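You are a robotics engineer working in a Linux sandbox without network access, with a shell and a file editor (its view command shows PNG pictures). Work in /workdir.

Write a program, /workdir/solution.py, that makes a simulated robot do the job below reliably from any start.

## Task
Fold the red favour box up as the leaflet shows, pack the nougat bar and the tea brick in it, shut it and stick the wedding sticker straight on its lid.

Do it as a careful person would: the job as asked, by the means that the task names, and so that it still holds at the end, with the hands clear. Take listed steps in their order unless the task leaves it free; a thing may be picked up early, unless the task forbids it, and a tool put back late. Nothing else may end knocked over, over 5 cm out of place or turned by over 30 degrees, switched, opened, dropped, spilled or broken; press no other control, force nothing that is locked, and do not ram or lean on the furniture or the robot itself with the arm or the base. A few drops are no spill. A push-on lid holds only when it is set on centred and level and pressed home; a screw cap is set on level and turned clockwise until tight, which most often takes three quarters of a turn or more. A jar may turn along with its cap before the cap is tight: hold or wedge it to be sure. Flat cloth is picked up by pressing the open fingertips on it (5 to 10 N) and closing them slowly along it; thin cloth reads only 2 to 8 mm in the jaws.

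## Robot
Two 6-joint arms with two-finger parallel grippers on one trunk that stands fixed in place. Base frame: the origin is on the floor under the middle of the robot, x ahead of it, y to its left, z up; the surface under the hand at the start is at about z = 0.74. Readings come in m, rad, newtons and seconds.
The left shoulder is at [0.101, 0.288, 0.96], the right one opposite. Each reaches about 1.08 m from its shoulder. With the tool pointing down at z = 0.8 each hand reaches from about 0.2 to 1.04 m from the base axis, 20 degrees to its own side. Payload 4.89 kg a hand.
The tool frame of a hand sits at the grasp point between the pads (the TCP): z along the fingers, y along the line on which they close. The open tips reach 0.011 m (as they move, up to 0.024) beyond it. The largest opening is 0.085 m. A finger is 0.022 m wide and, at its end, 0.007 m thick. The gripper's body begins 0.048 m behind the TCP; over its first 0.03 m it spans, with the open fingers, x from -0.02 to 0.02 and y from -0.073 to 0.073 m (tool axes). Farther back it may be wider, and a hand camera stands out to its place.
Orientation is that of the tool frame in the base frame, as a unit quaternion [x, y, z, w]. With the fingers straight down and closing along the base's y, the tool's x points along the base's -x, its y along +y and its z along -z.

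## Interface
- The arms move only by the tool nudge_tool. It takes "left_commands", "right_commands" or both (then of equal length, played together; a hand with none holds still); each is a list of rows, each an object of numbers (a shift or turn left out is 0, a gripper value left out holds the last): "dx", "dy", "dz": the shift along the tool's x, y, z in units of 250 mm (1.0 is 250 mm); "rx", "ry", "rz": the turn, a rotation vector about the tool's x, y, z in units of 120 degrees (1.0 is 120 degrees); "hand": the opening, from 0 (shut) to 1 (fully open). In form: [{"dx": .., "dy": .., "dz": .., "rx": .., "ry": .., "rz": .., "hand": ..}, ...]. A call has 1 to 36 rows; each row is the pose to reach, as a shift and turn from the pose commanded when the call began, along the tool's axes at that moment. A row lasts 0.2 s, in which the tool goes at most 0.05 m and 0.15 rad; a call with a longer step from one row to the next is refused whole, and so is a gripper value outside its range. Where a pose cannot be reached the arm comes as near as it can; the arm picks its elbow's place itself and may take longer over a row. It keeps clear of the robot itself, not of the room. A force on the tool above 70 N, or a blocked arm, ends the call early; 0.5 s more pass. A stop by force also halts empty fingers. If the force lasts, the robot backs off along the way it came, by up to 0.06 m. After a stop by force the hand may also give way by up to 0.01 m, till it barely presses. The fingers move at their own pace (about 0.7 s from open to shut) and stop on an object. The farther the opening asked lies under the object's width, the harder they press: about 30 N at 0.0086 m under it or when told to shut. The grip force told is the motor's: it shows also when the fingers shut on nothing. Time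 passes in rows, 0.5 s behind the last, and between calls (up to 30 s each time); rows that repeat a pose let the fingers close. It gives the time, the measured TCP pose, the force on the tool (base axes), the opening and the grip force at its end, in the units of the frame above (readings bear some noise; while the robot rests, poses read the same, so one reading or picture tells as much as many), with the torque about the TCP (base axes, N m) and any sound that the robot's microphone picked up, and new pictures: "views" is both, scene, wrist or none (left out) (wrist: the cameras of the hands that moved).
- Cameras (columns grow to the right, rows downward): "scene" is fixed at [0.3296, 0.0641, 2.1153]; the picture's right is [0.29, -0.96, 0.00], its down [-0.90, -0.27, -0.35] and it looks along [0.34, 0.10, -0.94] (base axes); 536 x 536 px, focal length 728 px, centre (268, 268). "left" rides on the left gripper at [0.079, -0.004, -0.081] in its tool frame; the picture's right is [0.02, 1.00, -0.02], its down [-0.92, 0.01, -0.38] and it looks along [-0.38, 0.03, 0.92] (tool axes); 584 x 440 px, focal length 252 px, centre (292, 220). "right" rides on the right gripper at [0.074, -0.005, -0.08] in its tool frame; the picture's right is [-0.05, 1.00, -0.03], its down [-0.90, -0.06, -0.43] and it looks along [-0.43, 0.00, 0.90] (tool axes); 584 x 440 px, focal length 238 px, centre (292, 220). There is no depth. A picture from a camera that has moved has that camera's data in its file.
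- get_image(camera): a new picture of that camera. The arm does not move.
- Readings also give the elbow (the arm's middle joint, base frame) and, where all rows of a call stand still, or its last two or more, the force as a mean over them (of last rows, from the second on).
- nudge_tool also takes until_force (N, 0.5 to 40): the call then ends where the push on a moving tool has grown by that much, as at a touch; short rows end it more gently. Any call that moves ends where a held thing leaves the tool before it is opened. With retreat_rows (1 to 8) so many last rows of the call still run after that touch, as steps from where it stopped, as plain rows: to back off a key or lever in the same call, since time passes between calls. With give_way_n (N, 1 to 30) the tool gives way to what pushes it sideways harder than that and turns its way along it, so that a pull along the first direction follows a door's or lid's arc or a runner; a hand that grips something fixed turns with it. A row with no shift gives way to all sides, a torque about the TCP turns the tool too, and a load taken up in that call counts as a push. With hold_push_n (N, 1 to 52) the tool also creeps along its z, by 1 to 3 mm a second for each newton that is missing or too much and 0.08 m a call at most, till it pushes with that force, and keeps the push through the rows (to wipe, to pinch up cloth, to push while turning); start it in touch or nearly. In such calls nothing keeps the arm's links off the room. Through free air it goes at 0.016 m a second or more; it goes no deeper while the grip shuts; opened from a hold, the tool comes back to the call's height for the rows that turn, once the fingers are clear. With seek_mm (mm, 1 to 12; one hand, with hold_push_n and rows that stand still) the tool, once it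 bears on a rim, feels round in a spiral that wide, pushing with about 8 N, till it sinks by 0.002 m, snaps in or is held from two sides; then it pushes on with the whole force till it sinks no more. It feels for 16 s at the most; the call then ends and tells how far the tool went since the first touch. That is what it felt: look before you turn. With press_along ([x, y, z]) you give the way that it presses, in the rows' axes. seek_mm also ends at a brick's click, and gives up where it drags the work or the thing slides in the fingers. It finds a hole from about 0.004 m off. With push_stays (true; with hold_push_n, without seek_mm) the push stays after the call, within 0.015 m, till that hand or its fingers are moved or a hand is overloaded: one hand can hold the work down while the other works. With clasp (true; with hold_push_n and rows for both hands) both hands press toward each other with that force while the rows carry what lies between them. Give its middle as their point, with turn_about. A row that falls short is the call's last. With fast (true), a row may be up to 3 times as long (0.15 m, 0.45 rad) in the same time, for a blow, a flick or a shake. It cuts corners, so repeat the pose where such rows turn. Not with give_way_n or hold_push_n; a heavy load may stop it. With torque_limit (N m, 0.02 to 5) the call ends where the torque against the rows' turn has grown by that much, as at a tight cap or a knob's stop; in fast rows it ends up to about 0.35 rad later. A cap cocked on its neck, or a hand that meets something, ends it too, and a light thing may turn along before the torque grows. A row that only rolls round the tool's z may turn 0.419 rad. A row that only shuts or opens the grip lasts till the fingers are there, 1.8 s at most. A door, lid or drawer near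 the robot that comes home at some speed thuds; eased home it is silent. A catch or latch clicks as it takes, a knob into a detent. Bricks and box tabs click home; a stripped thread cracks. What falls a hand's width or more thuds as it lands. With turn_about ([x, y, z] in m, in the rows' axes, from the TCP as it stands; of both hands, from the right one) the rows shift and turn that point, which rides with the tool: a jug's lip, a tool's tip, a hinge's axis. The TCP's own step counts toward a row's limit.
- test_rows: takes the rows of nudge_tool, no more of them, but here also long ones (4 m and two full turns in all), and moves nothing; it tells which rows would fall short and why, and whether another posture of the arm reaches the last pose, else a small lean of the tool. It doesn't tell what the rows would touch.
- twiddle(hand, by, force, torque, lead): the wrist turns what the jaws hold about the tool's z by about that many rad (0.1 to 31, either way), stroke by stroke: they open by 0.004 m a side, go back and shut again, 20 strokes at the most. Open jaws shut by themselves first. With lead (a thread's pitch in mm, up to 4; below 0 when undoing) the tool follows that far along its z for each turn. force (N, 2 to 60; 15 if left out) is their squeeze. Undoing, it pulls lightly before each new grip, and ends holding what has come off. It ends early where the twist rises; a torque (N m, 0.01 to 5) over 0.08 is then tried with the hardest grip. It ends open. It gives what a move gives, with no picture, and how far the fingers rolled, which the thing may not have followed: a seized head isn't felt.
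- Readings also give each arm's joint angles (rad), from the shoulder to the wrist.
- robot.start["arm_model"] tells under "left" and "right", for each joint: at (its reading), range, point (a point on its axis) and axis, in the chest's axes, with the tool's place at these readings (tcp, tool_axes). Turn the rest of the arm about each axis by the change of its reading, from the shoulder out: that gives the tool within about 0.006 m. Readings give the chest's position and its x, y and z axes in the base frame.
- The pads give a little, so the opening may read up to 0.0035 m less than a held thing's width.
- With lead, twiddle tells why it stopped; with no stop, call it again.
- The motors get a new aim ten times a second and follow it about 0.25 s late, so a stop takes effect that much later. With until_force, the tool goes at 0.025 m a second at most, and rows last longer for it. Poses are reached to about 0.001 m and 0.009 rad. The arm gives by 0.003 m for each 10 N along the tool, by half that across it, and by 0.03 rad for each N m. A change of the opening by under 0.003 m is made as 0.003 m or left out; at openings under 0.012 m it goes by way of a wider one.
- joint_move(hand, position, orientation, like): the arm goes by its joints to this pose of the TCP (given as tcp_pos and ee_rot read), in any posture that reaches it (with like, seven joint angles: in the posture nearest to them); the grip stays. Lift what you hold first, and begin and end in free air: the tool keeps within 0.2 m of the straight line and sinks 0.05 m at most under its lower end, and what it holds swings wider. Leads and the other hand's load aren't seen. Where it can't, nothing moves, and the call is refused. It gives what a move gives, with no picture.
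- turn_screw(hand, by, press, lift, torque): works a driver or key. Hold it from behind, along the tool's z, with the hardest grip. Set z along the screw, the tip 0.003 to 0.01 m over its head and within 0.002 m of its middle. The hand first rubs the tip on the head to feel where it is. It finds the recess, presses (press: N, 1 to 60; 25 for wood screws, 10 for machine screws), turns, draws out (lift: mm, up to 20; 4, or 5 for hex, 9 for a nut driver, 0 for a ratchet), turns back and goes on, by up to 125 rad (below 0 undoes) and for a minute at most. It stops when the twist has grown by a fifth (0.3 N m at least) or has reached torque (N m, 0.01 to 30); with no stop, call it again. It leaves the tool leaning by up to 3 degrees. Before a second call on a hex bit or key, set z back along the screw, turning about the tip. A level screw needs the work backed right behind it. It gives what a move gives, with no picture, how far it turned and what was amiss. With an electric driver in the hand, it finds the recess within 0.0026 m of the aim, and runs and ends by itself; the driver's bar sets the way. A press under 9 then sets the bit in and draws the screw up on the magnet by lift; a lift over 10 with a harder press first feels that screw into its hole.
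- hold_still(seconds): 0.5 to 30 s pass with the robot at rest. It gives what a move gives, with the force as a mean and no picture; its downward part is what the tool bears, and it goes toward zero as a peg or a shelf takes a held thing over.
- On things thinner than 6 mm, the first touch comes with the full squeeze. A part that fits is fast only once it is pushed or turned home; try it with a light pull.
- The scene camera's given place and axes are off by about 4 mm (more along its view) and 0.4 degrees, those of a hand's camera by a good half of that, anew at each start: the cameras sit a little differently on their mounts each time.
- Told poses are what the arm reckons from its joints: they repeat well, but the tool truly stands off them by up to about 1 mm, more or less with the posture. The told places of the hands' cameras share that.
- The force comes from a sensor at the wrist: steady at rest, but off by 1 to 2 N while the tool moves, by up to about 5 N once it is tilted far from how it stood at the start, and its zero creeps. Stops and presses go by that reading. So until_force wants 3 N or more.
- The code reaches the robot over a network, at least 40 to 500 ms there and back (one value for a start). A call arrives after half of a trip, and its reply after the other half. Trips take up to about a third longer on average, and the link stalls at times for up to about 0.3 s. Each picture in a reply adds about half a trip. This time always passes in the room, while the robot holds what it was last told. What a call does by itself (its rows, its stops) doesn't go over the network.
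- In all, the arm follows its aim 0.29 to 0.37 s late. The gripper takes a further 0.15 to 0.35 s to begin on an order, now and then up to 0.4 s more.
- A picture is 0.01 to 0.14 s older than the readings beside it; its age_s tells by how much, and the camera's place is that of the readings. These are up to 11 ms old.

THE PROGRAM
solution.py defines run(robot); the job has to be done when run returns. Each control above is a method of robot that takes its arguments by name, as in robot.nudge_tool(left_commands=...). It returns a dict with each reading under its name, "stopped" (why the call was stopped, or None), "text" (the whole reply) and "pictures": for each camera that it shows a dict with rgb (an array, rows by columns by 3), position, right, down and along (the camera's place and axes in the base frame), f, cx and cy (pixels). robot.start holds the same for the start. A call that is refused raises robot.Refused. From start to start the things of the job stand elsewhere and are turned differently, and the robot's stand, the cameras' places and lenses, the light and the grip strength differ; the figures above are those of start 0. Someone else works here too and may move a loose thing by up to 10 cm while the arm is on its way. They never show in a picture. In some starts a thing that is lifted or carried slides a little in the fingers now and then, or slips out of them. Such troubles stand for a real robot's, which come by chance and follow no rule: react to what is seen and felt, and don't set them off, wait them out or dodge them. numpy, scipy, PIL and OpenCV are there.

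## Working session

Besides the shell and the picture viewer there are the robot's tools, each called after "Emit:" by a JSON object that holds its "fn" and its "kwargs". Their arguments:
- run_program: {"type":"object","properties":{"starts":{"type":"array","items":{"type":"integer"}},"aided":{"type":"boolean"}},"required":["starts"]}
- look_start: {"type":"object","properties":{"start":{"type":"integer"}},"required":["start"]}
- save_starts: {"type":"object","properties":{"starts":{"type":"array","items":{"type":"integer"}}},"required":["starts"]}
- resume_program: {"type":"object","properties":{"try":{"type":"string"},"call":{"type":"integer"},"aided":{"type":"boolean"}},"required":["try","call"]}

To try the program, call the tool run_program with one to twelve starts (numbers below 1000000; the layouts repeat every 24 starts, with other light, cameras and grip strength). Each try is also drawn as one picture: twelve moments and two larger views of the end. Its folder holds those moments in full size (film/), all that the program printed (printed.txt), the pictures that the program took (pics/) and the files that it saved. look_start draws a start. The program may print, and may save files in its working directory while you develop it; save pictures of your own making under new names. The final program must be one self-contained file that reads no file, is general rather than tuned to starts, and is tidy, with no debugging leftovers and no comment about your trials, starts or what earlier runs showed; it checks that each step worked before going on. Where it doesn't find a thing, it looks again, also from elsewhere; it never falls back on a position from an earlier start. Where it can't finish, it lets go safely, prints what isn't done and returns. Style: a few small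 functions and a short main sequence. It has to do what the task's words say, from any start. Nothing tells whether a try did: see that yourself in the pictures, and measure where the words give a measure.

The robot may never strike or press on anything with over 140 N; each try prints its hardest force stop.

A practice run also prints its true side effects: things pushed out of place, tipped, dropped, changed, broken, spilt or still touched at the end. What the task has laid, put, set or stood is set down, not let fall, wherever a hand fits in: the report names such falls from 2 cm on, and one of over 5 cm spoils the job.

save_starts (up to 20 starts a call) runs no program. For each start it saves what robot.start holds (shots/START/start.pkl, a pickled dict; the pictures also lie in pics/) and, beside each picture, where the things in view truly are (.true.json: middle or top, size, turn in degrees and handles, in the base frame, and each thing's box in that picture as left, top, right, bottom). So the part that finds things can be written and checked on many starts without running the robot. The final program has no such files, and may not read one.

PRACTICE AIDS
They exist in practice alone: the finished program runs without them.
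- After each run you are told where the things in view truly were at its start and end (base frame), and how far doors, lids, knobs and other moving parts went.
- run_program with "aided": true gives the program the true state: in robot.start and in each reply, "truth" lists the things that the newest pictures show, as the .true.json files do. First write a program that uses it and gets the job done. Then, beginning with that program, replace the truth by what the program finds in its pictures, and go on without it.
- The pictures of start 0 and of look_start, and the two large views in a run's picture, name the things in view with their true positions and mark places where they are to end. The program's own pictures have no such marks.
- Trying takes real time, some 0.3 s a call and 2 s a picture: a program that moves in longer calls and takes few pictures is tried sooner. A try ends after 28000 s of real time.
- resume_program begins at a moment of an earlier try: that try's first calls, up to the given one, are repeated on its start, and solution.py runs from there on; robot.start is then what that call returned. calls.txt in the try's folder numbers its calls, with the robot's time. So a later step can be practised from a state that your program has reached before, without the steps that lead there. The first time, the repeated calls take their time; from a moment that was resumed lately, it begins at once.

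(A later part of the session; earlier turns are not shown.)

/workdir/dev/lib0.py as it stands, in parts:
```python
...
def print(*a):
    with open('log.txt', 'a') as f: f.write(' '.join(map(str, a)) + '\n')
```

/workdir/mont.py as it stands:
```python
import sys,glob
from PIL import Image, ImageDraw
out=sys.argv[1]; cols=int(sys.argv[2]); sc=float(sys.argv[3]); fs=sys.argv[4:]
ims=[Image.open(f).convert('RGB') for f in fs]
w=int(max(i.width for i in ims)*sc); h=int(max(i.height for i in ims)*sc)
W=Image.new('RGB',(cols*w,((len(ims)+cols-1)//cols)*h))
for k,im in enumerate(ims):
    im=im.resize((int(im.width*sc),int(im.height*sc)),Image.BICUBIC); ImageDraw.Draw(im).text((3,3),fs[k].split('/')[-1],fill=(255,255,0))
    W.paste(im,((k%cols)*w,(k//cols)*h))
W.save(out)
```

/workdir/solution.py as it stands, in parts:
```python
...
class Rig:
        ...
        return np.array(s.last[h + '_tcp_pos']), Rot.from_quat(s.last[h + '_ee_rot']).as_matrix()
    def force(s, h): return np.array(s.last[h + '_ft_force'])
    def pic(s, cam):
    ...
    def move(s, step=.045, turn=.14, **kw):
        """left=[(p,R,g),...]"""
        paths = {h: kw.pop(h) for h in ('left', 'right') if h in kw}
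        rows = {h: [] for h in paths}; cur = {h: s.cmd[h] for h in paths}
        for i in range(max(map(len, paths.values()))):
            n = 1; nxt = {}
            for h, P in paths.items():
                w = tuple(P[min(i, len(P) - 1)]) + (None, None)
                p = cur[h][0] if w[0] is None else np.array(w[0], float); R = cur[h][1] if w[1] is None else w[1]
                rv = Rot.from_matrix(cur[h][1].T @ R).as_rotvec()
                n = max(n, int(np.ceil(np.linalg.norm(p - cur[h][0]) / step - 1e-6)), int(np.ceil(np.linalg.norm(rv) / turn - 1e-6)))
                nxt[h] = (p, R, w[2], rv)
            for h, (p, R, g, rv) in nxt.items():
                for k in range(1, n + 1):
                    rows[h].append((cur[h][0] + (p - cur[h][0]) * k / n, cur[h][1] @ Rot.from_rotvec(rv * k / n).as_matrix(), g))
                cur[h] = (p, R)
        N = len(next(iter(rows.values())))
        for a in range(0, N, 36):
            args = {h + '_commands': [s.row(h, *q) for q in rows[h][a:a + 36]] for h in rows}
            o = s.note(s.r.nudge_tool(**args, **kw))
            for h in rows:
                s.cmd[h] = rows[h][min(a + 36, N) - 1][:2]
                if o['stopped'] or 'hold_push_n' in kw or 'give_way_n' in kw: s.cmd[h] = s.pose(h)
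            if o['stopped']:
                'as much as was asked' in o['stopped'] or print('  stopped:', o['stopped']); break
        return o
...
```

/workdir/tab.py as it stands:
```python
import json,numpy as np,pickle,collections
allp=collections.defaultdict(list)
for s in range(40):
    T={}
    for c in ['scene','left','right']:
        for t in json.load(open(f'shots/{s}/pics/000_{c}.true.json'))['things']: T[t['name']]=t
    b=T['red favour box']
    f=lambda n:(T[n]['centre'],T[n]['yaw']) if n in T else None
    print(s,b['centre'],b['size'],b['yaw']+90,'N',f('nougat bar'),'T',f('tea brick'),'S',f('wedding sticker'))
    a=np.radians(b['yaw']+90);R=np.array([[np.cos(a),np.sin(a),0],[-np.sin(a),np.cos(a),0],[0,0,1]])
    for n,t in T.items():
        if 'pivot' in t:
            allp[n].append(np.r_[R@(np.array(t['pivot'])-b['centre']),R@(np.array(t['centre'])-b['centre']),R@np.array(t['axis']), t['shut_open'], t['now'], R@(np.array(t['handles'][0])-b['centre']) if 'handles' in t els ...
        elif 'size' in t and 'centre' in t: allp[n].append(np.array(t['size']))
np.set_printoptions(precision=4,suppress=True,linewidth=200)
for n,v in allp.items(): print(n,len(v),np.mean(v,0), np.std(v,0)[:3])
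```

```bash
cd /workdir && cat dev/e5.py && cat shots/22/pics/000_scene.true.json | head -c 5000; python3 tab.py | head -60
```

```text
def run(robot):
    G = Rig(robot)
    RR = rot(Z, 90) @ DOWN
    RL = rot(X, -55) @ rot(Z, -90) @ DOWN
    G.move(right=[([.6, -.05, .90], RR, .042)], left=[([.6, .07, .99], RL, .085)])
    out = []
    for g in (.042, 0, .085):
        G.move(right=[(None, None, g)] * 6)
        out.append((G.pic('left'), G.pose('right'), G.last['right_gripper_width']))
    G.move(right=[([.6, -.08, .86], DOWN, 0)] * 6)
    out.append((G.pic('left'), G.pose('right'), G.last['right_gripper_width']))
    pickle.dump(out, open('prof.pkl', 'wb'))
{"time_s": 0.0, "things": [{"name": "red favour box", "centre": [0.73, -0.022, 0.748], "size": [0.185, 0.114, 0.003], "yaw": -101.0, "tilt": 0, "foot_top_z": [0.746, 0.749], "box": [158, 302, 268, 403]}, {"name": "nougat bar", "centre": [0.962, 0.176, 0.756], "size": [0.14, 0.042, 0.02], "yaw": -95.0, "tilt": 0, "foot_top_z": [0.746, 0.766], "box": [147, 193, 213, 240]}, {"name": "red favour box inside", "top": [0.734, -0.023, 0.749], "size": [0.14, 0.088], "yaw": -101.0}, {"name": "tea brick", "centre": [1.04, 0.282, 0.756], "size": [0.14, 0.042, 0.02], "yaw": 95.0, "tilt": 0, "foot_top_z": [0.746, 0.766], "box": [122, 153, 188, 190]}, {"name": "wedding sticker", "centre": [0.884, -0.39, 0.821], "size": [0.06, 0.076, 0.0], "yaw": -129.0, "tilt": 0, "foot_top_z": [0.819, 0.822], "box": [401, 326, 454, 373]}, {"name": "red favour box right inner wall", "centre": [0.691, -0.213, 0.748], "handles": [[0.687, -0.236, 0.748]], "moves": "turns", "axis": [-0.98, 0.2, 0.0], "pivot": [0.698, -0.182, 0.748], "now": 0.0, "shut_open": [90.0, 0.0], "box": [263, 378, 323, 444]}, {"name": "red favour box right wall top", "centre":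 [0.698, -0.179, 0.748], "moves": "turns", "axis": [-0.98, 0.2, 0.0], "pivot": [0.699, -0.175, 0.748], "now": 0.0, "shut_open": [90.0, 0.0], "box": [260, 376, 297, 425]}, {"name": "label feeder", "centre": [0.919, -0.419, 0.784], "size": [0.12, 0.118, 0.075], "yaw": -129.0, "tilt": 0, "foot_top_z": [0.746, 0.821], "box": [399, 300, 492, 377]}, {"name": "red favour box right outer wall", "centre": [0.705, -0.144, 0.748], "moves": "turns", "axis": [-0.98, 0.2, 0.0], "pivot": [0.712, -0.113, 0.748], "now": -0.0, "shut_open": [90.0, 0.0], "box": [232, 355, 296, 424]}, {"name": "red favour box right back ear", "centre": [0.793, -0.151, 0.748], "handles": [[0.786, -0.169, 0.748]], "moves": "turns", "axis": [-0.98, 0.2, 0.0], "pivot": [0.801, -0.127, 0.748], "now": 0.0, "shut_open": [90.0, 0.0], "box": [268, 330, 302, 368]}, {"name": "red favour box right front ear", "centre": [0.621, -0.116, 0.748], "handles": [[0.621, -0.136, 0.748]], "moves": "turns", "axis": [-0.98, 0.2, 0.0], "pivot": [0.624, -0.091, 0.748], "now": -0.0, "shut_open": [90.0, 0.0], "box": [210, 403, 250, 440]}, {"name": "red favour box left inner wall", "centre": [0.769, 0.169, 0.748], "handles": [[0.774, 0.192, 0.748]], "moves": "turns", "axis": [0.98, -0.2, 0.0], "pivot": [0.763, 0.138, 0.748], "now": 0.0, "shut_open": [90.0, 0.0], "box": [110, 269, 167, 324]}, {"name": "red favour box left front ear", "centre": [0.667, 0.107, 0.748], "handles": [[0.674, 0.125, 0.748]], "moves": "turns", "axis": [0.98, -0.2, 0.0], "pivot": [0.659, 0.083, 0.748], "now": -0.0, "shut_open": [90.0, 0.0], "box": [123, 334, 158, 372]}, {"name": "red favour box left wall top", "centre": [0.762, 0.135, 0.748], "moves": "turns", "axis": [0.98, -0.2, 0.0], "pivot": [0.761, 0.131, 0.748], "now": 0.0, "shut_open": [90.0, 0.0], "box":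 [132, 284, 170, 326]}, {"name": "red favour box right lid wing", "centre": [0.883, -0.16, 0.748], "handles": [[0.889, -0.185, 0.748]], "moves": "turns", "axis": [-0.98, 0.2, 0.0], "pivot": [0.885, -0.136, 0.748], "now": 0.0, "shut_open": [90.0, 0.0], "box": [284, 288, 329, 329]}, {"name": "red favour box left outer wall", "centre": [0.755, 0.1, 0.748], "moves": "turns", "axis": [0.98, -0.2, 0.0], "pivot": [0.748, 0.069, 0.748], "now": -0.0, "shut_open": [90.0, 0.0], "box": [133, 284, 195, 346]}]}0 [0.713, 0.193, 0.742] [0.195, 0.112, 0.003] -1.0 N ([0.851, 0.54, 0.75], -97.0) T ([0.608, 0.49, 0.75], 173.0) S ([0.866, -0.118, 0.815], -109.0)
1 [0.739, -0.2, 0.733] [0.198, 0.114, 0.003] 6.0 N ([1.026, 0.049, 0.742], -157.0) T ([0.793, 0.138, 0.742], -158.0) S ([0.715, -0.544, 0.806], -118.0)
2 [0.723, -0.143, 0.732] [0.196, 0.111, 0.003] -9.0 N ([0.924, 0.125, 0.74], -104.0) T ([1.065, 0.115, 0.74], -87.0) S ([0.832, -0.452, 0.805], -100.0)
3 [0.701, 0.154, 0.746] [0.193, 0.108, 0.003] -2.0 N ([0.678, 0.488, 0.754], 11.0) T ([0.832, 0.472, 0.754], 110.0) S ([0.881, -0.061, 0.819], -77.0)
4 [0.708, -0.11, 0.735] [0.188, 0.107, 0.003] -8.0 N ([0.883, 0.161, 0.744], -127.0) T ([0.821, 0.261, 0.744], 17.0) S ([0.964, -0.321, 0.808], -86.0)
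5 [0.77, 0.246, 0.75] [0.192, 0.117, 0.003] 18.0 N ([0.792, 0.589, 0.759], 21.0) T ([0.565, 0.597, 0.759], 66.0) S ([0.913, -0.065, 0.823], -89.0)
6 [0.763, -0.091, 0.749] [0.197, 0.113, 0.003] -27.0 N ([1.002, 0.126, 0.757], -27.0) T ([0.995, 0.01, 0.757], -23.0) S ([0.943, -0.456, 0.822], -104.0)
7 [0.735, -0.068, 0.747] [0.192, 0.118, 0.003] -7.0 N ([0.741, 0.25, 0.756], -3.0) T ([0.901, 0.233, 0.756], 99.0) S ([0.998, -0.313, 0.82], -71.0)
8 [0.718, 0.135, 0.746] [0.179, 0.108, 0.003] 4.0 N ([0.739, 0.453, 0.754], 14.0) T ([0.821, 0.351, 0.754], -33.0) S ([0.871, -0.253, 0.818], -87.0)
9 [0.74, -0.143, 0.751] [0.183, 0.119, 0.003] -7.0 N ([1.004, 0.07, 0.759], -83.0) T ([0.753, 0.251, 0.759], -93.0) S ([0.769, -0.461, 0.824], -94.0)
10 [0.727, -0.005, 0.74] [0.188, 0.114, 0.003] -18.0 N ([0.96, 0.246, 0.749], 121.0) T ([0.797, 0.332, 0.749], 31.0) S ([1.014, -0.328, 0.813], -50.0)
11 [0.747, -0.036, 0.742] [0.193, 0.108, 0.003] 19.0 N ([0.863, 0.383, 0.75], 95.0) T ([0.978, 0.182, 0.75], -162.0) S ([0.754, -0.33, 0.814], -86.0)
12 [0.751, 0.062, 0.747] [0.194, 0.115, 0.003] 27.0 N ([0.936, 0.443, 0.755], -94.0) T ([0.71, 0.421, 0.755], 32.0) S ([0.942, -0.15, 0.82], -97.0)
13 [0.739, 0.126, 0.737] [0.203, 0.108, 0.003] 23.0 N ([0.833, 0.411, 0.746], 89.0) T ([0.762, 0.571, 0.746], 61.0) S ([0.975, -0.108, 0.81], -62.0)
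14 [0.761, -0.074, 0.75] [0.186, 0.107, 0.003] 13.0 N ([0.958, 0.214, 0.758], -152.0) T ([0.8, 0.322, 0.758], -13.0) S ([0.886, -0.313, 0.823], -90.0)
15 [0.763, 0.123, 0.736] [0.196, 0.117, 0.003] 6.0 N ([0.833, 0.36, 0.744], 98.0) T ([0.702, 0.414, 0.744], -162.0) S ([0.985, -0.273, 0.809], -71.0)
16 [0.708, 0.178, 0.747] [0.191, 0.109, 0.003] 1.0 N ([0.696, 0.559, 0.755], -104.0) T ([0.838, 0.501, 0.755], 172.0) S ([0.844, -0.121, 0.82], -81.0)
17 [0.728, -0.194, 0.739] [0.198, 0.117, 0.003] -39.0 N ([0.772, 0.152, 0.747], 23.0) T ([0.963, 0.083, 0.747], -24.0) S ([0.859, -0.497, 0.812], -101.0)
18 [0.739, 0.118, 0.742] [0.185, 0.114, 0.003] -8.0 N ([0.9, 0.279, 0.75], -34.0) T ([1.047, 0.233, 0.75], 124.0) S ([0.794, -0.247, 0.815], -132.0)
19 [0.718, 0.087, 0.746] [0.203, 0.11, 0.003] 16.0 N ([0.732, 0.422, 0.755], 15.0) T ([0.908, 0.407, 0.755], -100.0) S ([0.952, -0.075, 0.819], -76.0)
20 [0.735, 0.1, 0.743] [0.203, 0.115, 0.003] -12.0 N ([0.812, 0.403, 0.752], -177.0) T ([0.976, 0.354, 0.752], -82.0) S ([0.904, -0.286, 0.816], -91.0)
21 [0.763, -0.001, 0.738] [0.186, 0.108, 0.003] -31.0 N ([1.057, 0.206, 0.746], 94.0) T ([0.823, 0.322, 0.746], 50.0) S ([0.866, -0.284, 0.81], -128.0)
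22 [0.73, -0.022, 0.748] [0.185, 0.114, 0.003] -11.0 N ([0.962, 0.176, 0.756], -95.0) T ([1.04, 0.282, 0.756], 95.0) S ([0.884, -0.39, 0.821], -129.0)
23 [0.755, -0.002, 0.75] [0.182, 0.109, 0.003] -20.0 N ([1.031, 0.159, 0.758], 15.0) T ([0.883, 0.317, 0.758], -93.0) S ([0.785, -0.311, 0.822], -96.0)
24 [0.713, 0.193, 0.742] [0.195, 0.112, 0.003] -1.0 N ([0.851, 0.54, 0.75], -97.0) T ([0.608, 0.49, 0.75], 173.0) S ([0.866, -0.118, 0.815], -109.0)
25 [0.739, -0.2, 0.733] [0.198, 0.114, 0.003] 6.0 N ([1.026, 0.049, 0.742], -157.0) T ([0.793, 0.138, 0.742], -158.0) S ([0.715, -0.544, 0.806], -118.0)
26 [0.723, -0.143, 0.732] [0.196, 0.111, 0.003] -9.0 N ([0.924, 0.124, 0.74], -104.0) T ([1.065, 0.115, 0.74], -87.0) S ([0.832, -0.452, 0.805], -100.0)
27 [0.701, 0.154, 0.746] [0.193, 0.108, 0.003] -2.0 N ([0.678, 0.488, 0.754], 11.0) T ([0.832, 0.472, 0.754], 110.0) S ([0.881, -0.061, 0.819], -77.0)
28 [0.708, -0.11, 0.735] [0.188, 0.107, 0.003] -8.0 N ([0.883, 0.161, 0.744], -127.0) T ([0.821, 0.261, 0.744], 17.0) S ([0.964, -0.321, 0.808], -86.0)
29 [0.77, 0.246, 0.75] [0.192, 0.117, 0.003] 18.0 N ([0.792, 0.589, 0.759], 21.0) T ([0.565, 0.597, 0.759], 66.0) S ([0.913, -0.065, 0.823], -89.0)
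30 [0.763, -0.091, 0.749] [0.197, 0.113, 0.003] -27.0 N ([1.002, 0.126, 0.757], -27.0) T ([0.995, 0.01, 0.757], -23.0) S ([0.943, -0.456, 0.822], -104.0)
31 [0.735, -0.068, 0.747] [0.192, 0.118, 0.003] -7.0 N ([0.741, 0.25, 0.756], -3.0) T ([0.901, 0.233, 0.756], 99.0) S ([0.998, -0.313, 0.82], -71.0)
32 [0.718, 0.135, 0.746] [0.179, 0.108, 0.003] 4.0 N ([0.739, 0.453, 0.754], 14.0) T ([0.821, 0.351, 0.754], -33.0) S ([0.871, -0.253, 0.818], -87.0)
33 [0.74, -0.143, 0.751] [0.183, 0.119, 0.003] -7.0 N ([1.004, 0.07, 0.759], -83.0) T ([0.753, 0.251, 0.759], -93.0) S ([0.769, -0.461, 0.824], -94.0)
34 [0.727, -0.005, 0.74] [0.188, 0.114, 0.003] -18.0 N ([0.96, 0.246, 0.749], 121.0) T ([0.797, 0.332, 0.749], 31.0) S ([1.014, -0.328, 0.813], -50.0)
35 [0.747, -0.036, 0.742] [0.193, 0.108, 0.003] 19.0 N ([0.863, 0.383, 0.75], 95.0) T ([0.978, 0.182, 0.75], -162.0) S ([0.754, -0.33, 0.814], -86.0)
36 [0.751, 0.062, 0.747] [0.194, 0.115, 0.003] 27.0 N ([0.936, 0.443, 0.755], -94.0) T ([0.71, 0.421, 0.755], 32.0) S ([0.942, -0.15, 0.82], -97.0)
37 [0.739, 0.126, 0.737] [0.203, 0.108, 0.003] 23.0 N ([0.833, 0.411, 0.746], 89.0) T ([0.762, 0.571, 0.746], 61.0) S ([0.975, -0.108, 0.81], -62.0)
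38 [0.761, -0.074, 0.75] [0.186, 0.107, 0.003] 13.0 N ([0.958, 0.214, 0.758], -152.0) T ([0.8, 0.322, 0.758], -13.0) S ([0.886, -0.313, 0.823], -90.0)
39 [0.763, 0.123, 0.736] [0.196, 0.117, 0.003] 6.0 N ([0.833, 0.36, 0.744], 98.0) T ([0.702, 0.414, 0.744], -162.0) S ([0.985, -0.273, 0.809], -71.0)
red favour box 40 [0.192  0.1122 0.003 ] [0.0063 0.0039 0.    ]
nougat bar 40 [0.14  0.042 0.02 ] [0. 0. 0.]
tea brick 40 [0.14  0.042 0.02 ] [0. 0. 0.]
wedding sticker 40 [0.06  0.076 0.   ] [0. 0. 0.]
red favour box right inner wall 39 [ 0.0001 -0.1663  0.      0.     -0.1977  0.     -0.9996  0.0002  0.     90.      0.      0.      0.     -0.221   0.    ] [0.0012 0.0043 0.    ]
red favour box right wall top 40 [ 0.0001 -0.1594  0.      0.     -0.163   0.     -0.9997  0.0001  0.     90.      0.      0.      0.      0.      0.    ] [0.001  0.0043 0.    ]
red favour box right front ear 40 [-0.0887 -0.0927  0.     -0.0864 -0.1175  0.     -0.9997  0.0001  0.     90.      0.      0.     -0.0826 -0.1362  0.    ] [0.0025 0.0032 0.    ]
red favour box right outer wall 40 [ 0.     -0.0961  0.      0.0001 -0.128   0.     -0.9997  0.0001  0.     90.      0.      0.      0.      0.      0.    ] [0.0007 0.0031 0.    ]
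red favour box right back ear 29 [ 0.0889 -0.0922  0.      0.0865 -0.117   0.     -1.0001  0.0016  0.     90.      0.      0.      0.0827 -0.1358  0.    ] [0.0027 0.0033 0.    ]
red favour box left front ear 38 [-0.0889  0.0926  0.     -0.0866  0.1176  0.      0.9995  0.0004  0.     90.      0.      0.     -0.0829  0.1364  0.    ] [0.0026 0.0032 0.    ]
red favour box front wall 38 [-0.0562  0.      0.     -0.0876 -0.0001  0.      0.0001  0.9997  0.     90.      0.      0.      0.      0.      0.    ] [0.0019 0.0005 0.    ]
label feeder 16 [0.12  0.118 0.075] [0. 0. 0.]
red favour box left inner wall 38 [ 0.0001  0.166   0.      0.      0.1973  0.      0.9998 -0.0002  0.     90.      0.      0.      0.0001  0.2207  0.    ] [0.001  0.0039 0.    ]
red favour box left wall top 38 [ 0.0001  0.1592  0.      0.      0.1627  0.      0.9998 -0.0002  0.     90.      0.      0.      0.      0.      0.    ] [0.0009 0.0039 0.    ]
red favour box left outer wall 37 [ 0.0001  0.0963  0.      0.      0.1281  0.      0.9997  0.0001  0.     90.      0.      0.      0.      0.      0.    ] [0.0006 0.0032 0.    ]
red favour box left back ear 17 [ 0.0882  0.0939  0.      0.086   0.1185  0.      0.9991  0.0016  0.     90.      0.      0.      0.0822  0.1372  0.    ] [0.0025 0.0024 0.    ]
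red favour box left lid wing 4 [ 0.1727  0.0874  0.      0.1746  0.1104  0.      1.0008  0.003   0.     90.      0.      0.      0.1858  0.1326  0.    ] [0.0021 0.0028 0.    ]
red favour box right lid wing 10 [ 0.1729 -0.0853  0.      0.1751 -0.1089  0.     -0.9995  0.0006  0.     90.      0.      0.      0.1861 -0.1319  0.    ] [0.0052 0.0041 0.    ]
red favour box back wall 8 [ 0.0569  0.      0.      0.0893  0.0001  0.     -0.0032 -0.9989  0.     90.      0.      0.      0.      0.      0.    ] [0.0021 0.0004 0.    ]
red favour box lid 2 [ 0.1207  0.0003  0.      0.1758  0.001   0.      0.002  -0.9968  0.     90.      0.      0.      0.      0.      0.    ] [0.0074 0.0005 0.    ]
```

View /workdir/start0/pics/000_scene.png

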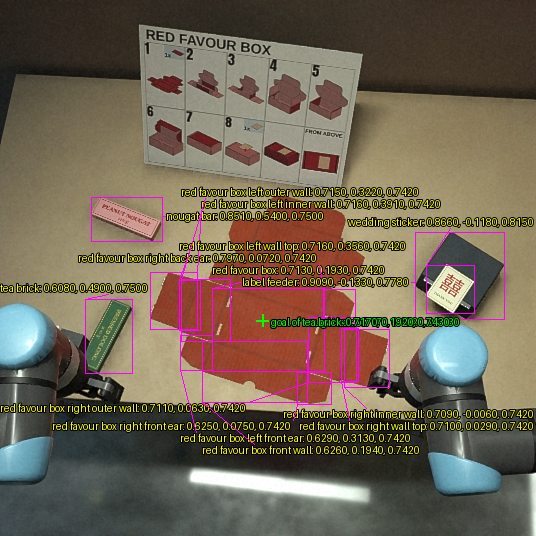

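```bash
cd /workdir && python3 mont.py v/a.png 2 1.0 shots/0/pics/000_left.png shots/0/pics/000_right.png shots/22/pics/000_left.png shots/22/pics/000_right.png && ls v
```

```text
a.png
box0.png
leaf0.png
m.png
m2.png
scenes0.png
scenes1.png
```

View /workdir/v/a.png

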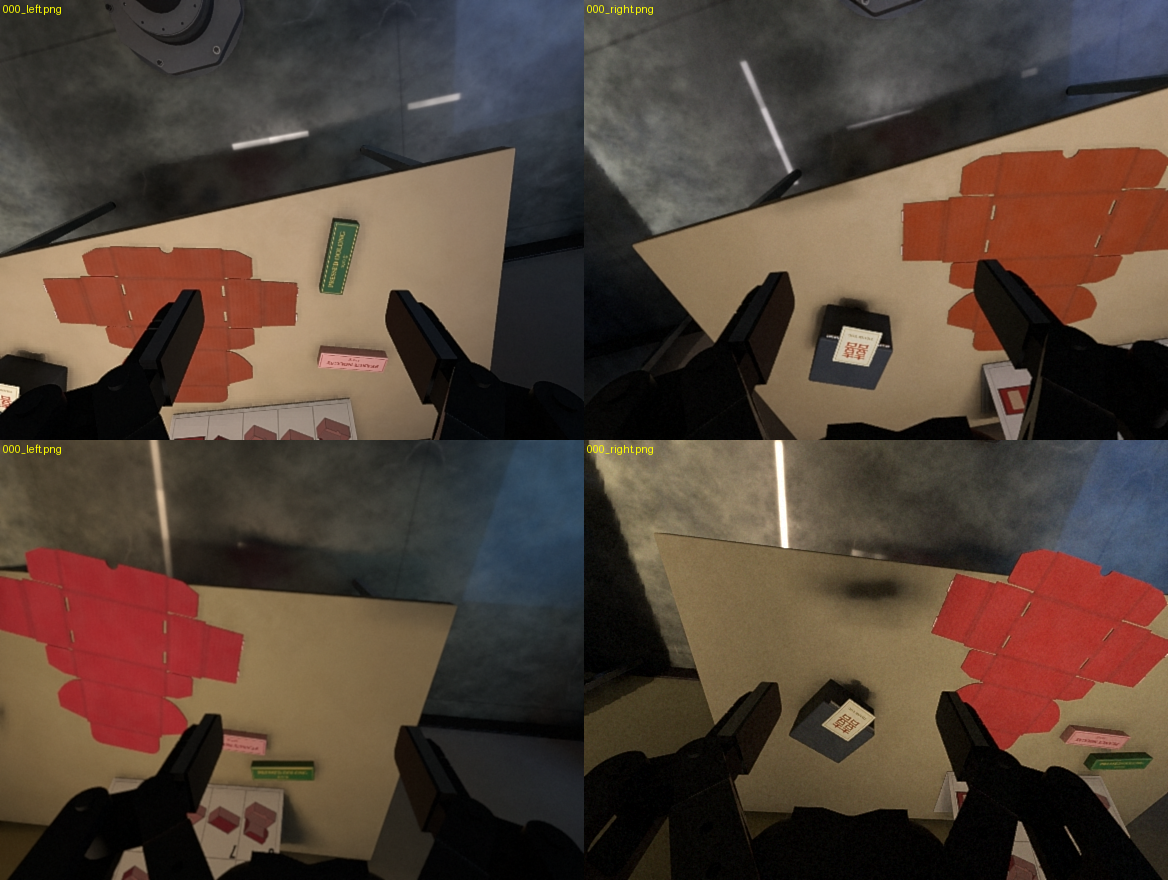

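View /workdir/v/leaf0.png

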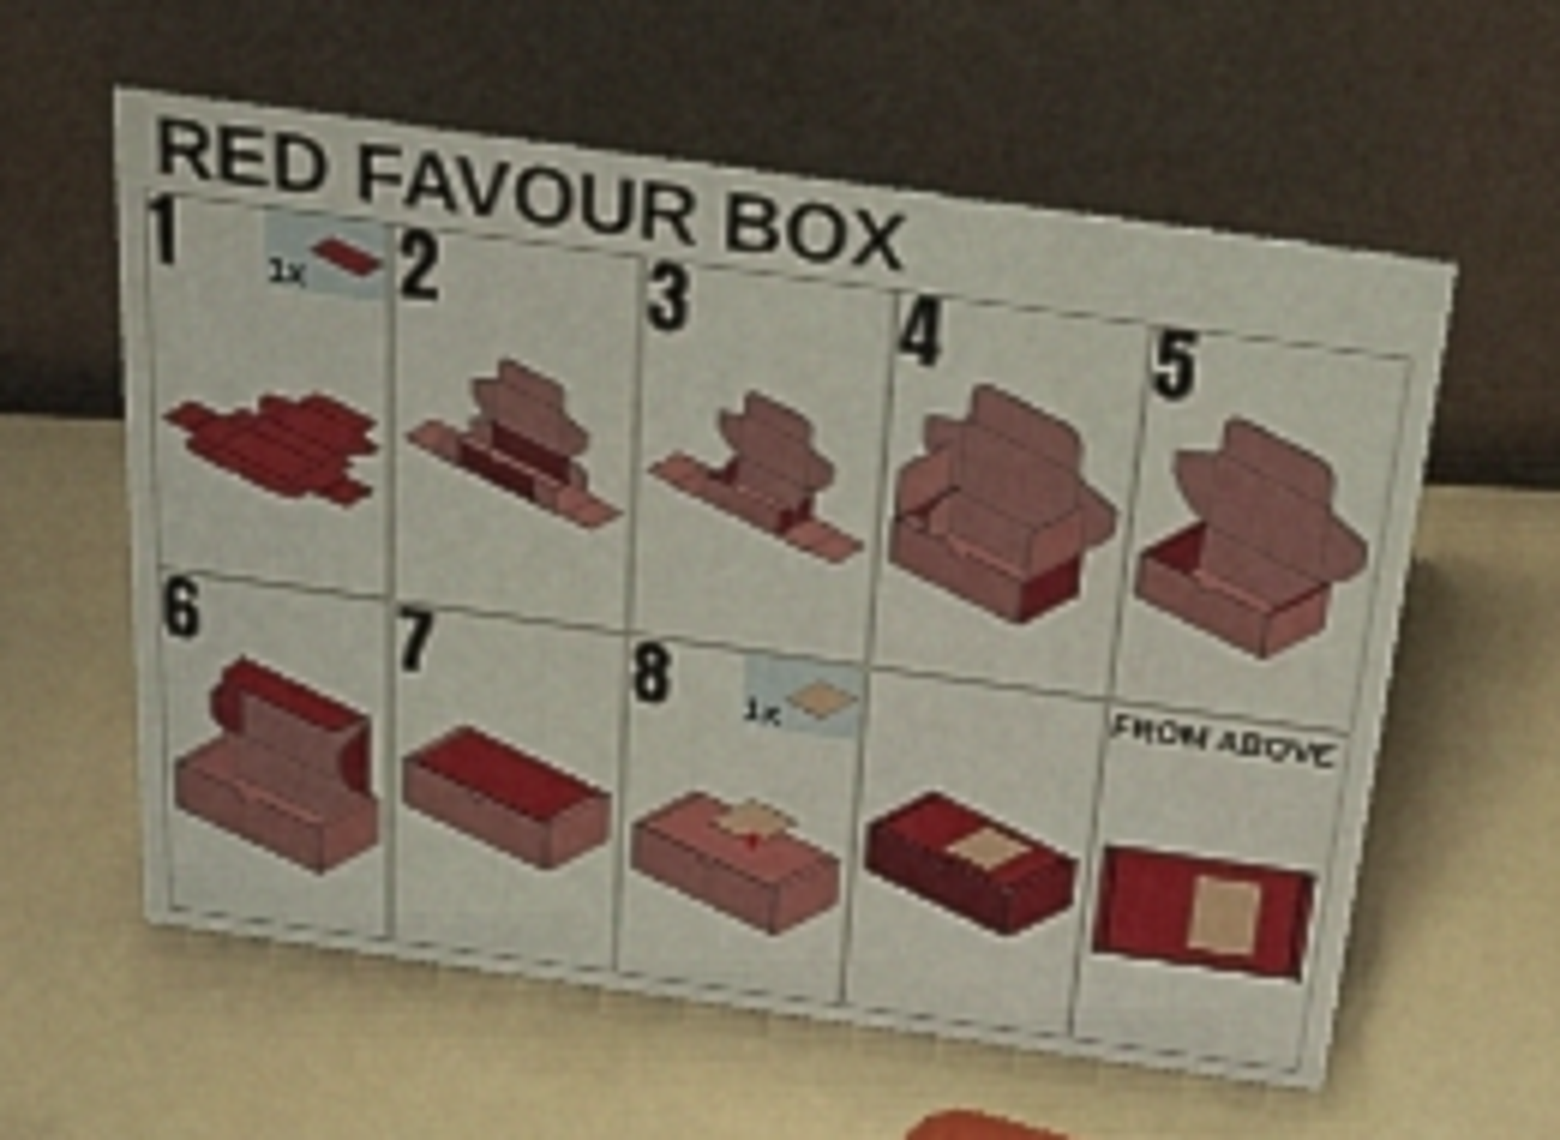

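```bash
cd /workdir && cat dev/e2.py dev/e3.py dev/e4.py; python3 -c "import mujoco; print(mujoco.__version__)"; nproc; free -g
```

```text
def run(robot):
    G = Rig(robot); B = Box(G)
    RL = rot(X, -25) @ rot(Z, -90) @ DOWN; RR = rot(X, 15) @ DOWN
    H = .063
    xe = -B.W / 2 - H
    off = (-.011, 0, TIP); oo = (0, 0, .011)
    y = -.025
    G.move(left=[B.tip((0, .08, .04), RL, .085)], right=[B.tip((xe - .01, y, .05), RR, 0, off)])
    press(G, B, 'left', 0, .08, RL, 40, oo); rep(G, B, 'press')
    G.move(right=[B.tip((xe - .005, y, -.008), RR, 0, off)] * 3); rep(G, B, 'down')
    for d in (.002,):
        G.move(right=[B.tip((xe + d, y, -.008), RR, 0, off)] * 3); rep(G, B, f'in {d}')
    r = H - .002
    for a in (6, 12, 20, 30, 40, 50, 60):
        G.move(right=[B.tip((-B.W / 2 - r * np.cos(np.radians(a)), y, r * np.sin(np.radians(a)) - .008), RR, 0, off)] * 3, step=.003); rep(G, B, f'arc {a}', ['right'] if a>30 else [])
    for x in (-.02, -.002):
        G.move(right=[B.tip((-B.W / 2 + x, y, .035), RR, 0, off)] * 3, step=.01); rep(G, B, f'x {x}', ['right'])
    G.move(right=[B.tip((xe - .02, y, .025), RR, 0, off)] * 3); rep(G, B, f'back', ['right'])
    G.move(left=[B.tip((0, .08, .03), RL), B.tip((0, .155, .03), RL)])
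    press(G, B, 'left', 0, .155, RL, 45, oo); rep(G, B, 'press')
    y = .02
    for a in (90, 105, 120, 135, 150, 165):
        arc = [B.tip((-B.W / 2 - (.05 * np.cos(t) + .003 * np.sin(t)), y, .05 * np.sin(t) - .003 * np.cos(t) + .0015), RR, 0, off) for t in np.radians(np.arange(90, a + 1, 5))]
        G.move(right=[B.tip((xe - .01, y, .03), RR, 0, off), B.tip((xe + .03, y, .04), RR, 0, off)] + arc + arc[-1:] * 2, step=.01); rep(G, B, f'a {a}', ['left'])
        G.move(right=arc[::-1] + [B.tip((xe - .02, y, .04), RR, 0, off)] * 3); rep(G, B, f'back', ['left'])
    robot.hold_still(seconds=20); rep(G, B, f'later', ['right', 'scene', 'left'])
def run(robot):
    G = Rig(robot); G.note(robot.hold_still(seconds=.5)); G.pic('scene'); B = Box(G)
    RR = rot(X, 15) @ DOWN
    H = .063
    xe = -B.W / 2 - H
    off = (-.011, 0, TIP); y = .02
    for a, w in ((110, 0), (110, 30), (110, 30), (130, 0), (130, 0), (130, 30), (150, 0), (160, 0), (170, 0)):
        arc = [B.tip((-B.W / 2 - (.05 * np.cos(t) + .002 * np.sin(t)), y, .05 * np.sin(t) - .002 * np.cos(t) + .0015), RR, 0, off) for t in np.radians(np.arange(70, a + 1, 5))]
        G.move(right=[B.tip((xe + .01, y, .04), RR, 0, off)] + arc + arc[-1:] * 2, step=.01); rep(G, B, f'a {a}', ['left'])
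        if w: G.note(robot.hold_still(seconds=w)); rep(G, B, f'waited', ['left'])
        G.move(right=arc[::-1] + [B.tip((xe + .01, y, .04), RR, 0, off)] * 3); rep(G, B, f'back', ['left'])
def run(robot):
    G = Rig(robot); B = Box(G)
    RS = rot(Z, 90) @ DOWN
    RL = rot(X, -20) @ rot(Y, -10) @ DOWN; RR = rot(X, 20) @ rot(Y, -10) @ DOWN
    def both(z): return dict(left=[B.tip((0, .12, z), RL, 0)], right=[B.tip((0, -.12, z), RR, 0)])
    G.move(**both(.02)); G.move(**both(.003), step=.004); rep(G, B, 'press')
    B.o[:2] = [.712, -.02]; B.R = rot(Z, -2)
    G.move(**both(.003), step=.005, turn=.03); rep(G, B, 'drag')
    G.move(**both(.05)); rep(G, B, 'up', ['scene', 'right']); B = Box(G)
    oo = (.011, 0, .011); off = (.011, 0, TIP); L, W, H = B.L, B.W, B.H
    RH = rot(Y, -25) @ DOWN
    RT = rot(Y, -15) @ RS
    x0 = W / 2 + H + (W - .003) + .018; ye = L / 2 - .0145
    G.move(right=[B.tip((-.02, -.03, .04), RH, .085, oo)], left=[B.tip((x0, ye + .005, .06), RT, 0, off)])
    press(G, B, 'right', -.02, -.03, RH, 45, oo); rep(G, B, 'press')
    G.move(left=[B.tip((x0, ye + .005, .008), RT, 0, off)])
    o = G.move(left=[B.tip((x0, ye + .005, -.005), RT, 0, off)], until_force=3, step=.002); rep(G, B, 'touch')
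    z0 = B.where(G, 'left', off)[2]
    G.move(left=[B.tip((x0, ye - .007, z0), RT, 0, off)] * 3, step=.002); rep(G, B, f'in')
    r = x0 - W / 2 - H
    def at(a):
        R = rot(Y, -15) @ rot(X, -np.clip(3 * a - 3, 0, 25)) @ RS
        a = np.radians(a); return B.tip((W / 2 + H * np.cos(a) + r * np.cos(1.7 * a), ye - .007, z0 + H * np.sin(a) + r * np.sin(1.7 * a)), R, 0, off)
    last = 0
    for a in (2, 6, 14, 24, 34, 44, 54):
        G.move(left=[at(t) for t in range(last + 1, a + 1)] + [(None,)] * 2); last = a; rep(G, B, f'arc {a}', ['scene'])
    G.note(robot.hold_still(seconds=6)); rep(G, B, f'held', ['scene', 'left', 'right'])
    G.go('left', G.cmd['left'][0] + B.R @ [0, .03, .03]); rep(G, B, f'off', ['scene', 'left'])
3.10.0
2
               total        used        free      shared  buff/cache   available
Mem:               3           0           3           0           0           3
Swap:              0           0           0
```

```bash
cd /workdir && mkdir -p src && cat > src/a_motion.py <<'EOF'
"""Folds the red favour box, packs the two bars, shuts the lid and puts the sticker on.

Lengths are in mm and angles in degrees. The box frame has its origin on the table under the
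middle of the box's floor, x toward the lid, y to the left. A side is +1 (left) or -1 (right).
"""
import cv2
import numpy as np
from scipy.spatial.transform import Rotation

X, Y, Z = np.eye(3)
LEFT, RIGHT = 1, -1
DOWN = np.diag([-1.0, 1.0, -1.0])


class Trouble(Exception):
    """A step did not work and cannot be put right."""


def unit(v):
    return np.asarray(v, float) / np.linalg.norm(v)


def rot(axis, degrees):
    return Rotation.from_rotvec(unit(axis) * np.radians(degrees)).as_matrix()


def sin(degrees):
    return np.sin(np.radians(degrees))


def cos(degrees):
    return np.cos(np.radians(degrees))


def span(first, last, step):
    return np.linspace(first, last, int(np.ceil(abs(last - first) / step)) + 1)


def tool(spin=0, lean_x=0, lean_y=0):
    """Fingers down and closing along y, spun about the vertical, the wrist leant toward +x and +y."""
    return rot(Y, lean_x) @ rot(X, -lean_y) @ rot(Z, spin) @ DOWN


def tip_reach(gap):
    """How far the fingertips stand beyond the TCP at this opening."""
    return np.sqrt(57.5 ** 2 - (gap / 2 - 5.5) ** 2) - 33


class Frame:
    def __init__(self, origin=(0, 0, 0), yaw=0.0):
        self.origin, self.yaw = np.array(origin, float), yaw

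    @property
    def axes(self):
        return rot(Z, self.yaw)

    def world(self, point):
        return self.origin + np.asarray(point, float) @ self.axes.T

    def local(self, point):
        return (np.asarray(point, float) - self.origin) @ self.axes


class Hand:
    """One arm. A waypoint is (point between the fingertips, tool axes, opening), in a frame."""

    def __init__(self, robot, side, readings):
        self.robot, self.side, self.readings = robot, side, readings
        self.name = 'left' if side == LEFT else 'right'
        self.gap = self.width

    def read(self, key):
        return np.array(self.readings[f'{self.name}_{key}'], float)

    @property
    def pose(self):
        return self.read('tcp_pos') * 1000, Rotation.from_quat(self.read('ee_rot')).as_matrix()

    @property
    def width(self):
        return float(self.read('gripper_width')) * 1000

    def tip(self, frame):
        place, axes = self.pose
        return frame.local(place + axes[:, 2] * tip_reach(self.gap))

    def axes(self, frame):
        return frame.axes.T @ self.pose[1]

    def force(self, frame):
        return self.read('ft_force') @ frame.axes

    def nudge(self, rows, **options):
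        reply = self.robot.nudge_tool(**{self.name + '_commands': rows}, **options)
        self.readings.update(reply)
        return reply

    def plan(self, frame, waypoints, step, turn):
        """Cuts the way through the waypoints into TCP poses one row apart."""
        tip, axes, gap = self.tip(frame), self.axes(frame), self.gap
        poses = []
        for waypoint in waypoints:
            to_tip, to_axes, to_gap = (old if new is None else new for old, new in
                                       zip((tip, axes, gap), (*waypoint, None, None)))
            shift, swing = np.subtract(to_tip, tip), Rotation.from_matrix(axes.T @ to_axes).as_rotvec()
            count = int(np.ceil(max(np.linalg.norm(shift) / step, np.degrees(np.linalg.norm(swing)) / turn, 1)))
            for part in np.arange(1, count + 1) / count:
                now = frame.axes @ axes @ Rotation.from_rotvec(swing * part).as_matrix()
                opening = gap + (to_gap - gap) * part
                poses.append((frame.world(tip + shift * part) - now[:, 2] * tip_reach(opening), now, opening))
            tip, axes, gap = np.array(to_tip, float), to_axes, to_gap
        return poses

    def move(self, frame, *waypoints, step=40, turn=8, **options):
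        poses = self.plan(frame, waypoints, step, turn)
        place, axes = self.pose
        for first in range(0, len(poses), 36):
            rows = []
            for to_place, to_axes, gap in poses[first:first + 36]:
                change = [*(to_place - place) @ axes / 250,
                          *Rotation.from_matrix(axes.T @ to_axes).as_rotvec(degrees=True) / 120]
                rows.append(dict(zip(('dx', 'dy', 'dz', 'rx', 'ry', 'rz'), map(float, change))))
                if gap != self.gap:
                    rows[-1]['hand'], self.gap = float(np.clip(gap / 85, 0, 1)), gap
            reply = self.nudge(rows, **options)
            if reply['stopped']:
                break
            place, axes = to_place, to_axes
        return reply

    def shift(self, frame, by, **options):
        return self.move(frame, (self.tip(frame) + by,), **options)

    def grip(self, gap):
        self.gap = gap
        self.nudge([{'hand': gap / 85}])
        return self.width

    def touch(self, frame, by, force=3):
        """Moves by at most this much; tells whether something was met."""
        return bool(self.shift(frame, by, step=2.5, until_force=force)['stopped'])

    def press(self, force, rows=5):
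        """Presses straight down and keeps pressing until the hand is moved."""
        return self.nudge([{'dz': 0.0}] * rows, hold_push_n=force, push_stays=True,
                          press_along=(-self.pose[1][2]).tolist())

    def wait(self, seconds):
        self.readings.update(self.robot.hold_still(seconds=seconds))
EOF
cat > dev/dbg.py <<'EOF'
import pickle
np.set_printoptions(precision=1, suppress=True, linewidth=200)
def log(*a):
    with open('log.txt', 'a') as f: f.write(' '.join(map(str, a)) + '\n')
AB = {'front wall':'F','back wall':'B','lid':'lid','tuck flap':'tuck'}
for _a in ('left','right'):
    for _k,_v in {'front ear':'fe','back ear':'be','outer wall':'o','wall top':'t','inner wall':'i','lid wing':'w'}.items(): AB[_a+' '+_k]=_a[0].upper()+_v
class Spy:
    def __init__(s, robot):
        s.r = robot; s.start = robot.start; s.Refused = robot.Refused; s.n = 0; s.T = {}; s.note(robot.start)
    def note(s, o):
        for k in o.get('truth') or []: s.T[k['name'].replace('red favour box ', '')] = dict(k, n=s.n)
    def __getattr__(s, name):
        def f(**kw):
            s.n += 1
            o = getattr(s.r, name)(**kw)
            if o.get('pictures'): s.note(o)
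            st = o.get('stopped')
            if st and 'as much as was asked' not in st: log(f'  #{s.n} stopped:', st[:150])
            for l in o.get('text', '').split('\n'):
                if any(w in l.lower() for w in ('sound', 'click', 'thud', 'short', 'crack')): log(f'  #{s.n}', l[:200])
            return o
        return f
class TrueJob:
    def __init__(s, robot, H=None):
        s.robot = robot = Spy(robot); s.readings = dict(robot.start)
        if 'left_tcp_pos' not in s.readings or s.readings.get('time_s', 0) > 0: s.readings.update(robot.hold_still(seconds=.5))
        s.hand = {d: Hand(robot, d, s.readings) for d in (1, -1)}
        for h in s.hand.values():
            if h.gap < 4: h.gap = 0
        s.box = Frame(); s.box.H = H
        s.locate(['scene', 'left', 'right'] if 'red favour box' not in robot.T or s.readings.get('time_s', 0) > 0 else [])
    def locate(s, cams=('scene',)):
        n0 = s.robot.n + bool(cams)
        for c in cams: s.robot.get_image(camera=c)
        T = {k: v for k, v in s.robot.T.items() if v['n'] >= n0}; B = s.box
        if 'red favour box' not in T: return log('box not seen')
        b = T['red favour box']; P = lambda k: np.array(T[k]['pivot']) * 1000
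        B.origin = np.array(b['centre']) * 1000 - [0, 0, 1.5]; B.L, B.W = np.array(b['size'][:2]) * 1000; B.yaw = (b['yaw'] + 180) % 180 - 90
        if 'left outer wall' in T and 'right outer wall' in T:
            d = P('left outer wall') - P('right outer wall'); B.yaw = np.degrees(np.arctan2(-d[0], d[1]))
        if B.H is None: B.H = np.mean([np.linalg.norm(P(a + ' wall top') - P(a + ' outer wall')) for a in ('left', 'right') if a + ' wall top' in T and a + ' outer wall' in T]); log('LWH', B.L, B.W, B.H)
    def rep(s, tag, cams='', hands=(1, -1)):
        seen = {}; B = s.box
        for c in cams:
            for k in s.robot.get_image(camera={'s': 'scene', 'l': 'left', 'r': 'right'}[c]).get('truth', []):
                if 'now' in k: seen[AB[k['name'].replace('red favour box ', '')]] = k['now']
                elif k['name'] == 'red favour box': seen['box'] = '%d,%d,%d/%d/%d' % (*np.round(B.local(np.array(k['centre']) * 1000) - [0, 0, 1.5]), round((k['yaw'] - B.yaw + 180) % 180 - 90), k['tilt'])
        log(f'#{s.robot.n}', tag, *["%s:%.0f,%.0f,%.1f f%.0f,%.0f,%.0f g%.0f" % (h.name[0], *h.tip(B), *h.force(B), h.width) for h in (s.hand[d] for d in hands)],
            ' '.join(f'{k}={v}' if k == 'box' else f'{k}={v:.0f}' for k, v in sorted(seen.items()) if k == 'box' or abs(v) > 1.5))
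EOF
cat > dev/f1.py <<'EOF'
def hold_down(job, side, x, y, axes, gap, force=40, above=30):
    hand, box = job.hand[side], job.box
    hand.move(box, ((x, y, above), axes, gap), ((x, y, 18),))
    hand.touch(box, -25 * Z, 4)
    hand.press(force)

def let_go(job, side, height):
    hand, box = job.hand[side], job.box
    hand.shift(box, 20 * Z, step=10)
    hand.shift(box, (height - hand.tip(box)[2]) * Z)

def lift_flap(job, hand, hinge, outward, length, axes, gap=40, upto=60):
    """One pad bears on the flap's cut edge and carries it up round its crease."""
    box = job.box
    inward = axes[:, 1] * -np.sign(axes[:, 1] @ outward) * gap / 2
    start = hinge + outward * (length + 6) + inward
    hand.move(box, (start + 40 * Z, axes, gap), (start + 10 * Z,))
    hand.touch(box, -16 * Z)
    job.rep('table', '', [hand.side])
    hand.shift(box, .5 * Z)
    hand.touch(box, -12 * outward, 4)
    job.rep('edge', '', [hand.side])
    centre = hand.tip(box) - outward * length
    hand.move(box, *[(centre + (length - 2.5) * (outward * cos(a) + Z * sin(a)),) for a in [0, 0, *span(0, upto, 4)]], step=5)

def front_up(job, side):
    box, hand = job.box, job.hand[side]
    hold_down(job, -side, 5, -side * 65, tool(90 * side, 0, -side * 30), 85)
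    job.rep('held')
    hinge = np.array([-box.W / 2, side * 35, 0])
    lift_flap(job, hand, hinge, -X, box.H, tool(-90 * side, -8, side * 12))
    job.rep('lifted', 's')
    hand.move(box, (hinge + (box.H - 22) * Z, tool(-90 * side, 0, side * 12)), step=8)
    hand.grip(0)
    job.rep('pinched', 's')

def break_back(job, side):
    box, hand = job.box, job.hand[side]
    let_go(job, -side, 30)
    hold_down(job, -side, box.W / 2 + 35, -side * 60, tool(90 * side, 0, -side * 35), 25, 30)
    centre = hand.tip(box) + box.W * X
    arc = [(centre + box.W * (Z * sin(a) - X * cos(a)),) for a in span(0, 58, 5)]
    hand.move(box, *arc)
    job.rep('swung', 's')
    hand.wait(4)
    let_go(job, -side, 40)
    job.hand[-side].move(box, ((box.W / 2 + 50, -side * 190, 110), None, 0))
    hand.move(box, *arc[::-1])
    job.rep('laid', 's')

def run(robot):
    job = TrueJob(robot)
    front_up(job, RIGHT)
    break_back(job, RIGHT)
EOF
cat > mk.sh <<'EOF'
#!/bin/bash
cd /workdir; cat "$@" > solution.py; python3 -m py_compile solution.py
EOF
./mk.sh src/a_motion.py dev/dbg.py dev/f1.py
```

```text
(no output)
```

Emit:
{"fn": "run_program", "kwargs": {"starts": [22], "aided": true}}

```text
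start 22: the program ran to its end; ended at 49 s after 25 calls; force stops 0; side effects: none; picture: runs/014_start22/film.png
truly, at the start (base frame, m): red favour box middle [0.73, -0.022, 0.748], turned -101.0 degrees; nougat bar middle [0.962, 0.176, 0.756], turned -95.0 degrees; red favour box inside top [0.734, -0.023, 0.749], turned -101.0 degrees; tea brick middle [1.04, 0.282, 0.756], turned 95.0 degrees; wedding sticker middle [0.884, -0.39, 0.821], turned -129.0 degrees; red favour box right inner wall middle [0.691, -0.213, 0.748], turned to 0.0 degrees (shut 90.0, open 0.0); red favour box right wall top middle [0.698, -0.179, 0.748], turned to 0.0 degrees (shut 90.0, open 0.0); label feeder middle [0.919, -0.419, 0.784], turned -129.0 degrees; red favour box right outer wall middle [0.705, -0.144, 0.748], turned to -0.0 degrees (shut 90.0, open 0.0); red favour box right back ear middle [0.793, -0.151, 0.748], turned to 0.0 degrees (shut 90.0, open 0.0); red favour box right front ear middle [0.621, -0.116, 0.748], turned to -0.0 degrees (shut 90.0, open 0.0); red favour box left inner wall middle [0.769, 0.169, 0.748], turned to 0.0 degrees (shut 90.0, open 0.0); red favour box left front ear middle [0.667, 0.107, 0.748], turned to -0.0 degrees (shut 90.0, open 0.0); red favour box left wall top middle [0.762, 0.135, 0.748], turned to 0.0 degrees (shut 90.0, open 0.0); red favour box right lid wing middle [0.883, -0.16, 0.748], turned to 0.0 degrees (shut 90.0, open 0.0); red favour box left outer wall middle [0.755, 0.1, 0.748], turned to -0.0 degrees (shut 90.0, open 0.0)
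truly, at the end (base frame, m): red favour box middle [0.731, -0.022, 0.748], turned -101.0 degrees; nougat bar middle [0.962, 0.176, 0.756], turned -95.0 degrees; red favour box inside top [0.736, -0.023, 0.75], turned -101.0 degrees; tea brick middle [1.04, 0.282, 0.756], turned 95.0 degrees; wedding sticker middle [0.884, -0.39, 0.821], turned -129.0 degrees; red favour box front wall middle [0.644, -0.005, 0.748], turned to 0.0 degrees (shut 90.0, open 0.0); red favour box right front ear middle [0.623, -0.117, 0.748], turned to 0.0 degrees (shut 90.0, open 0.0); red favour box right outer wall middle [0.707, -0.144, 0.748], turned to 0.0 degrees (shut 90.0, open 0.0); red favour box right wall top middle [0.7, -0.179, 0.748], turned to 0.0 degrees (shut 90.0, open 0.0); red favour box left back ear middle [0.84, 0.073, 0.748], turned to 0.0 degrees (shut 90.0, open 0.0); red favour box back wall middle [0.819, -0.039, 0.748], turned to -0.0 degrees (shut 90.0, open 0.0); red favour box left inner wall middle [0.769, 0.169, 0.748], turned to -0.0 degrees (shut 90.0, open 0.0); red favour box left front ear middle [0.667, 0.107, 0.748], turned to 0.0 degrees (shut 90.0, open 0.0); red favour box left wall top middle [0.762, 0.135, 0.748], turned to -0.0 degrees (shut 90.0, open 0.0); red favour box right back ear middle [0.795, -0.151, 0.748], turned to 0.0 degrees (shut 90.0, open 0.0); red favour box left lid wing middle [0.925, 0.047, 0.748], turned to 0.1 degrees (shut 90.0, open 0.0)
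truly, parts that move: red favour box right inner wall turns from 90 (shut) to 0 (open) degrees: 0 at the start, 0 to 0 on the way, 0 at the end; red favour box right wall top turns from 90 (shut) to 0 (open) degrees: 0 at the start, 0 to 0 on the way, 0 at the end; red favour box right outer wall turns from 90 (shut) to 0 (open) degrees: -0 at the start, -0 to -0 on the way, 0 at the end; red favour box right back ear turns from 90 (shut) to 0 (open) degrees: 0 at the start, 0 to 0 on the way, 0 at the end; red favour box right front ear turns from 90 (shut) to 0 (open) degrees: -0 at the start, -0 to -0 on the way, 0 at the end; red favour box left inner wall turns from 90 (shut) to 0 (open) degrees: 0 at the start, 0 to 0 on the way, -0 at the end; red favour box left front ear turns from 90 (shut) to 0 (open) degrees: -0 at the start, -0 to -0 on the way, 0 at the end; red favour box left wall top turns from 90 (shut) to 0 (open) degrees: 0 at the start, 0 to 0 on the way, -0 at the end
```

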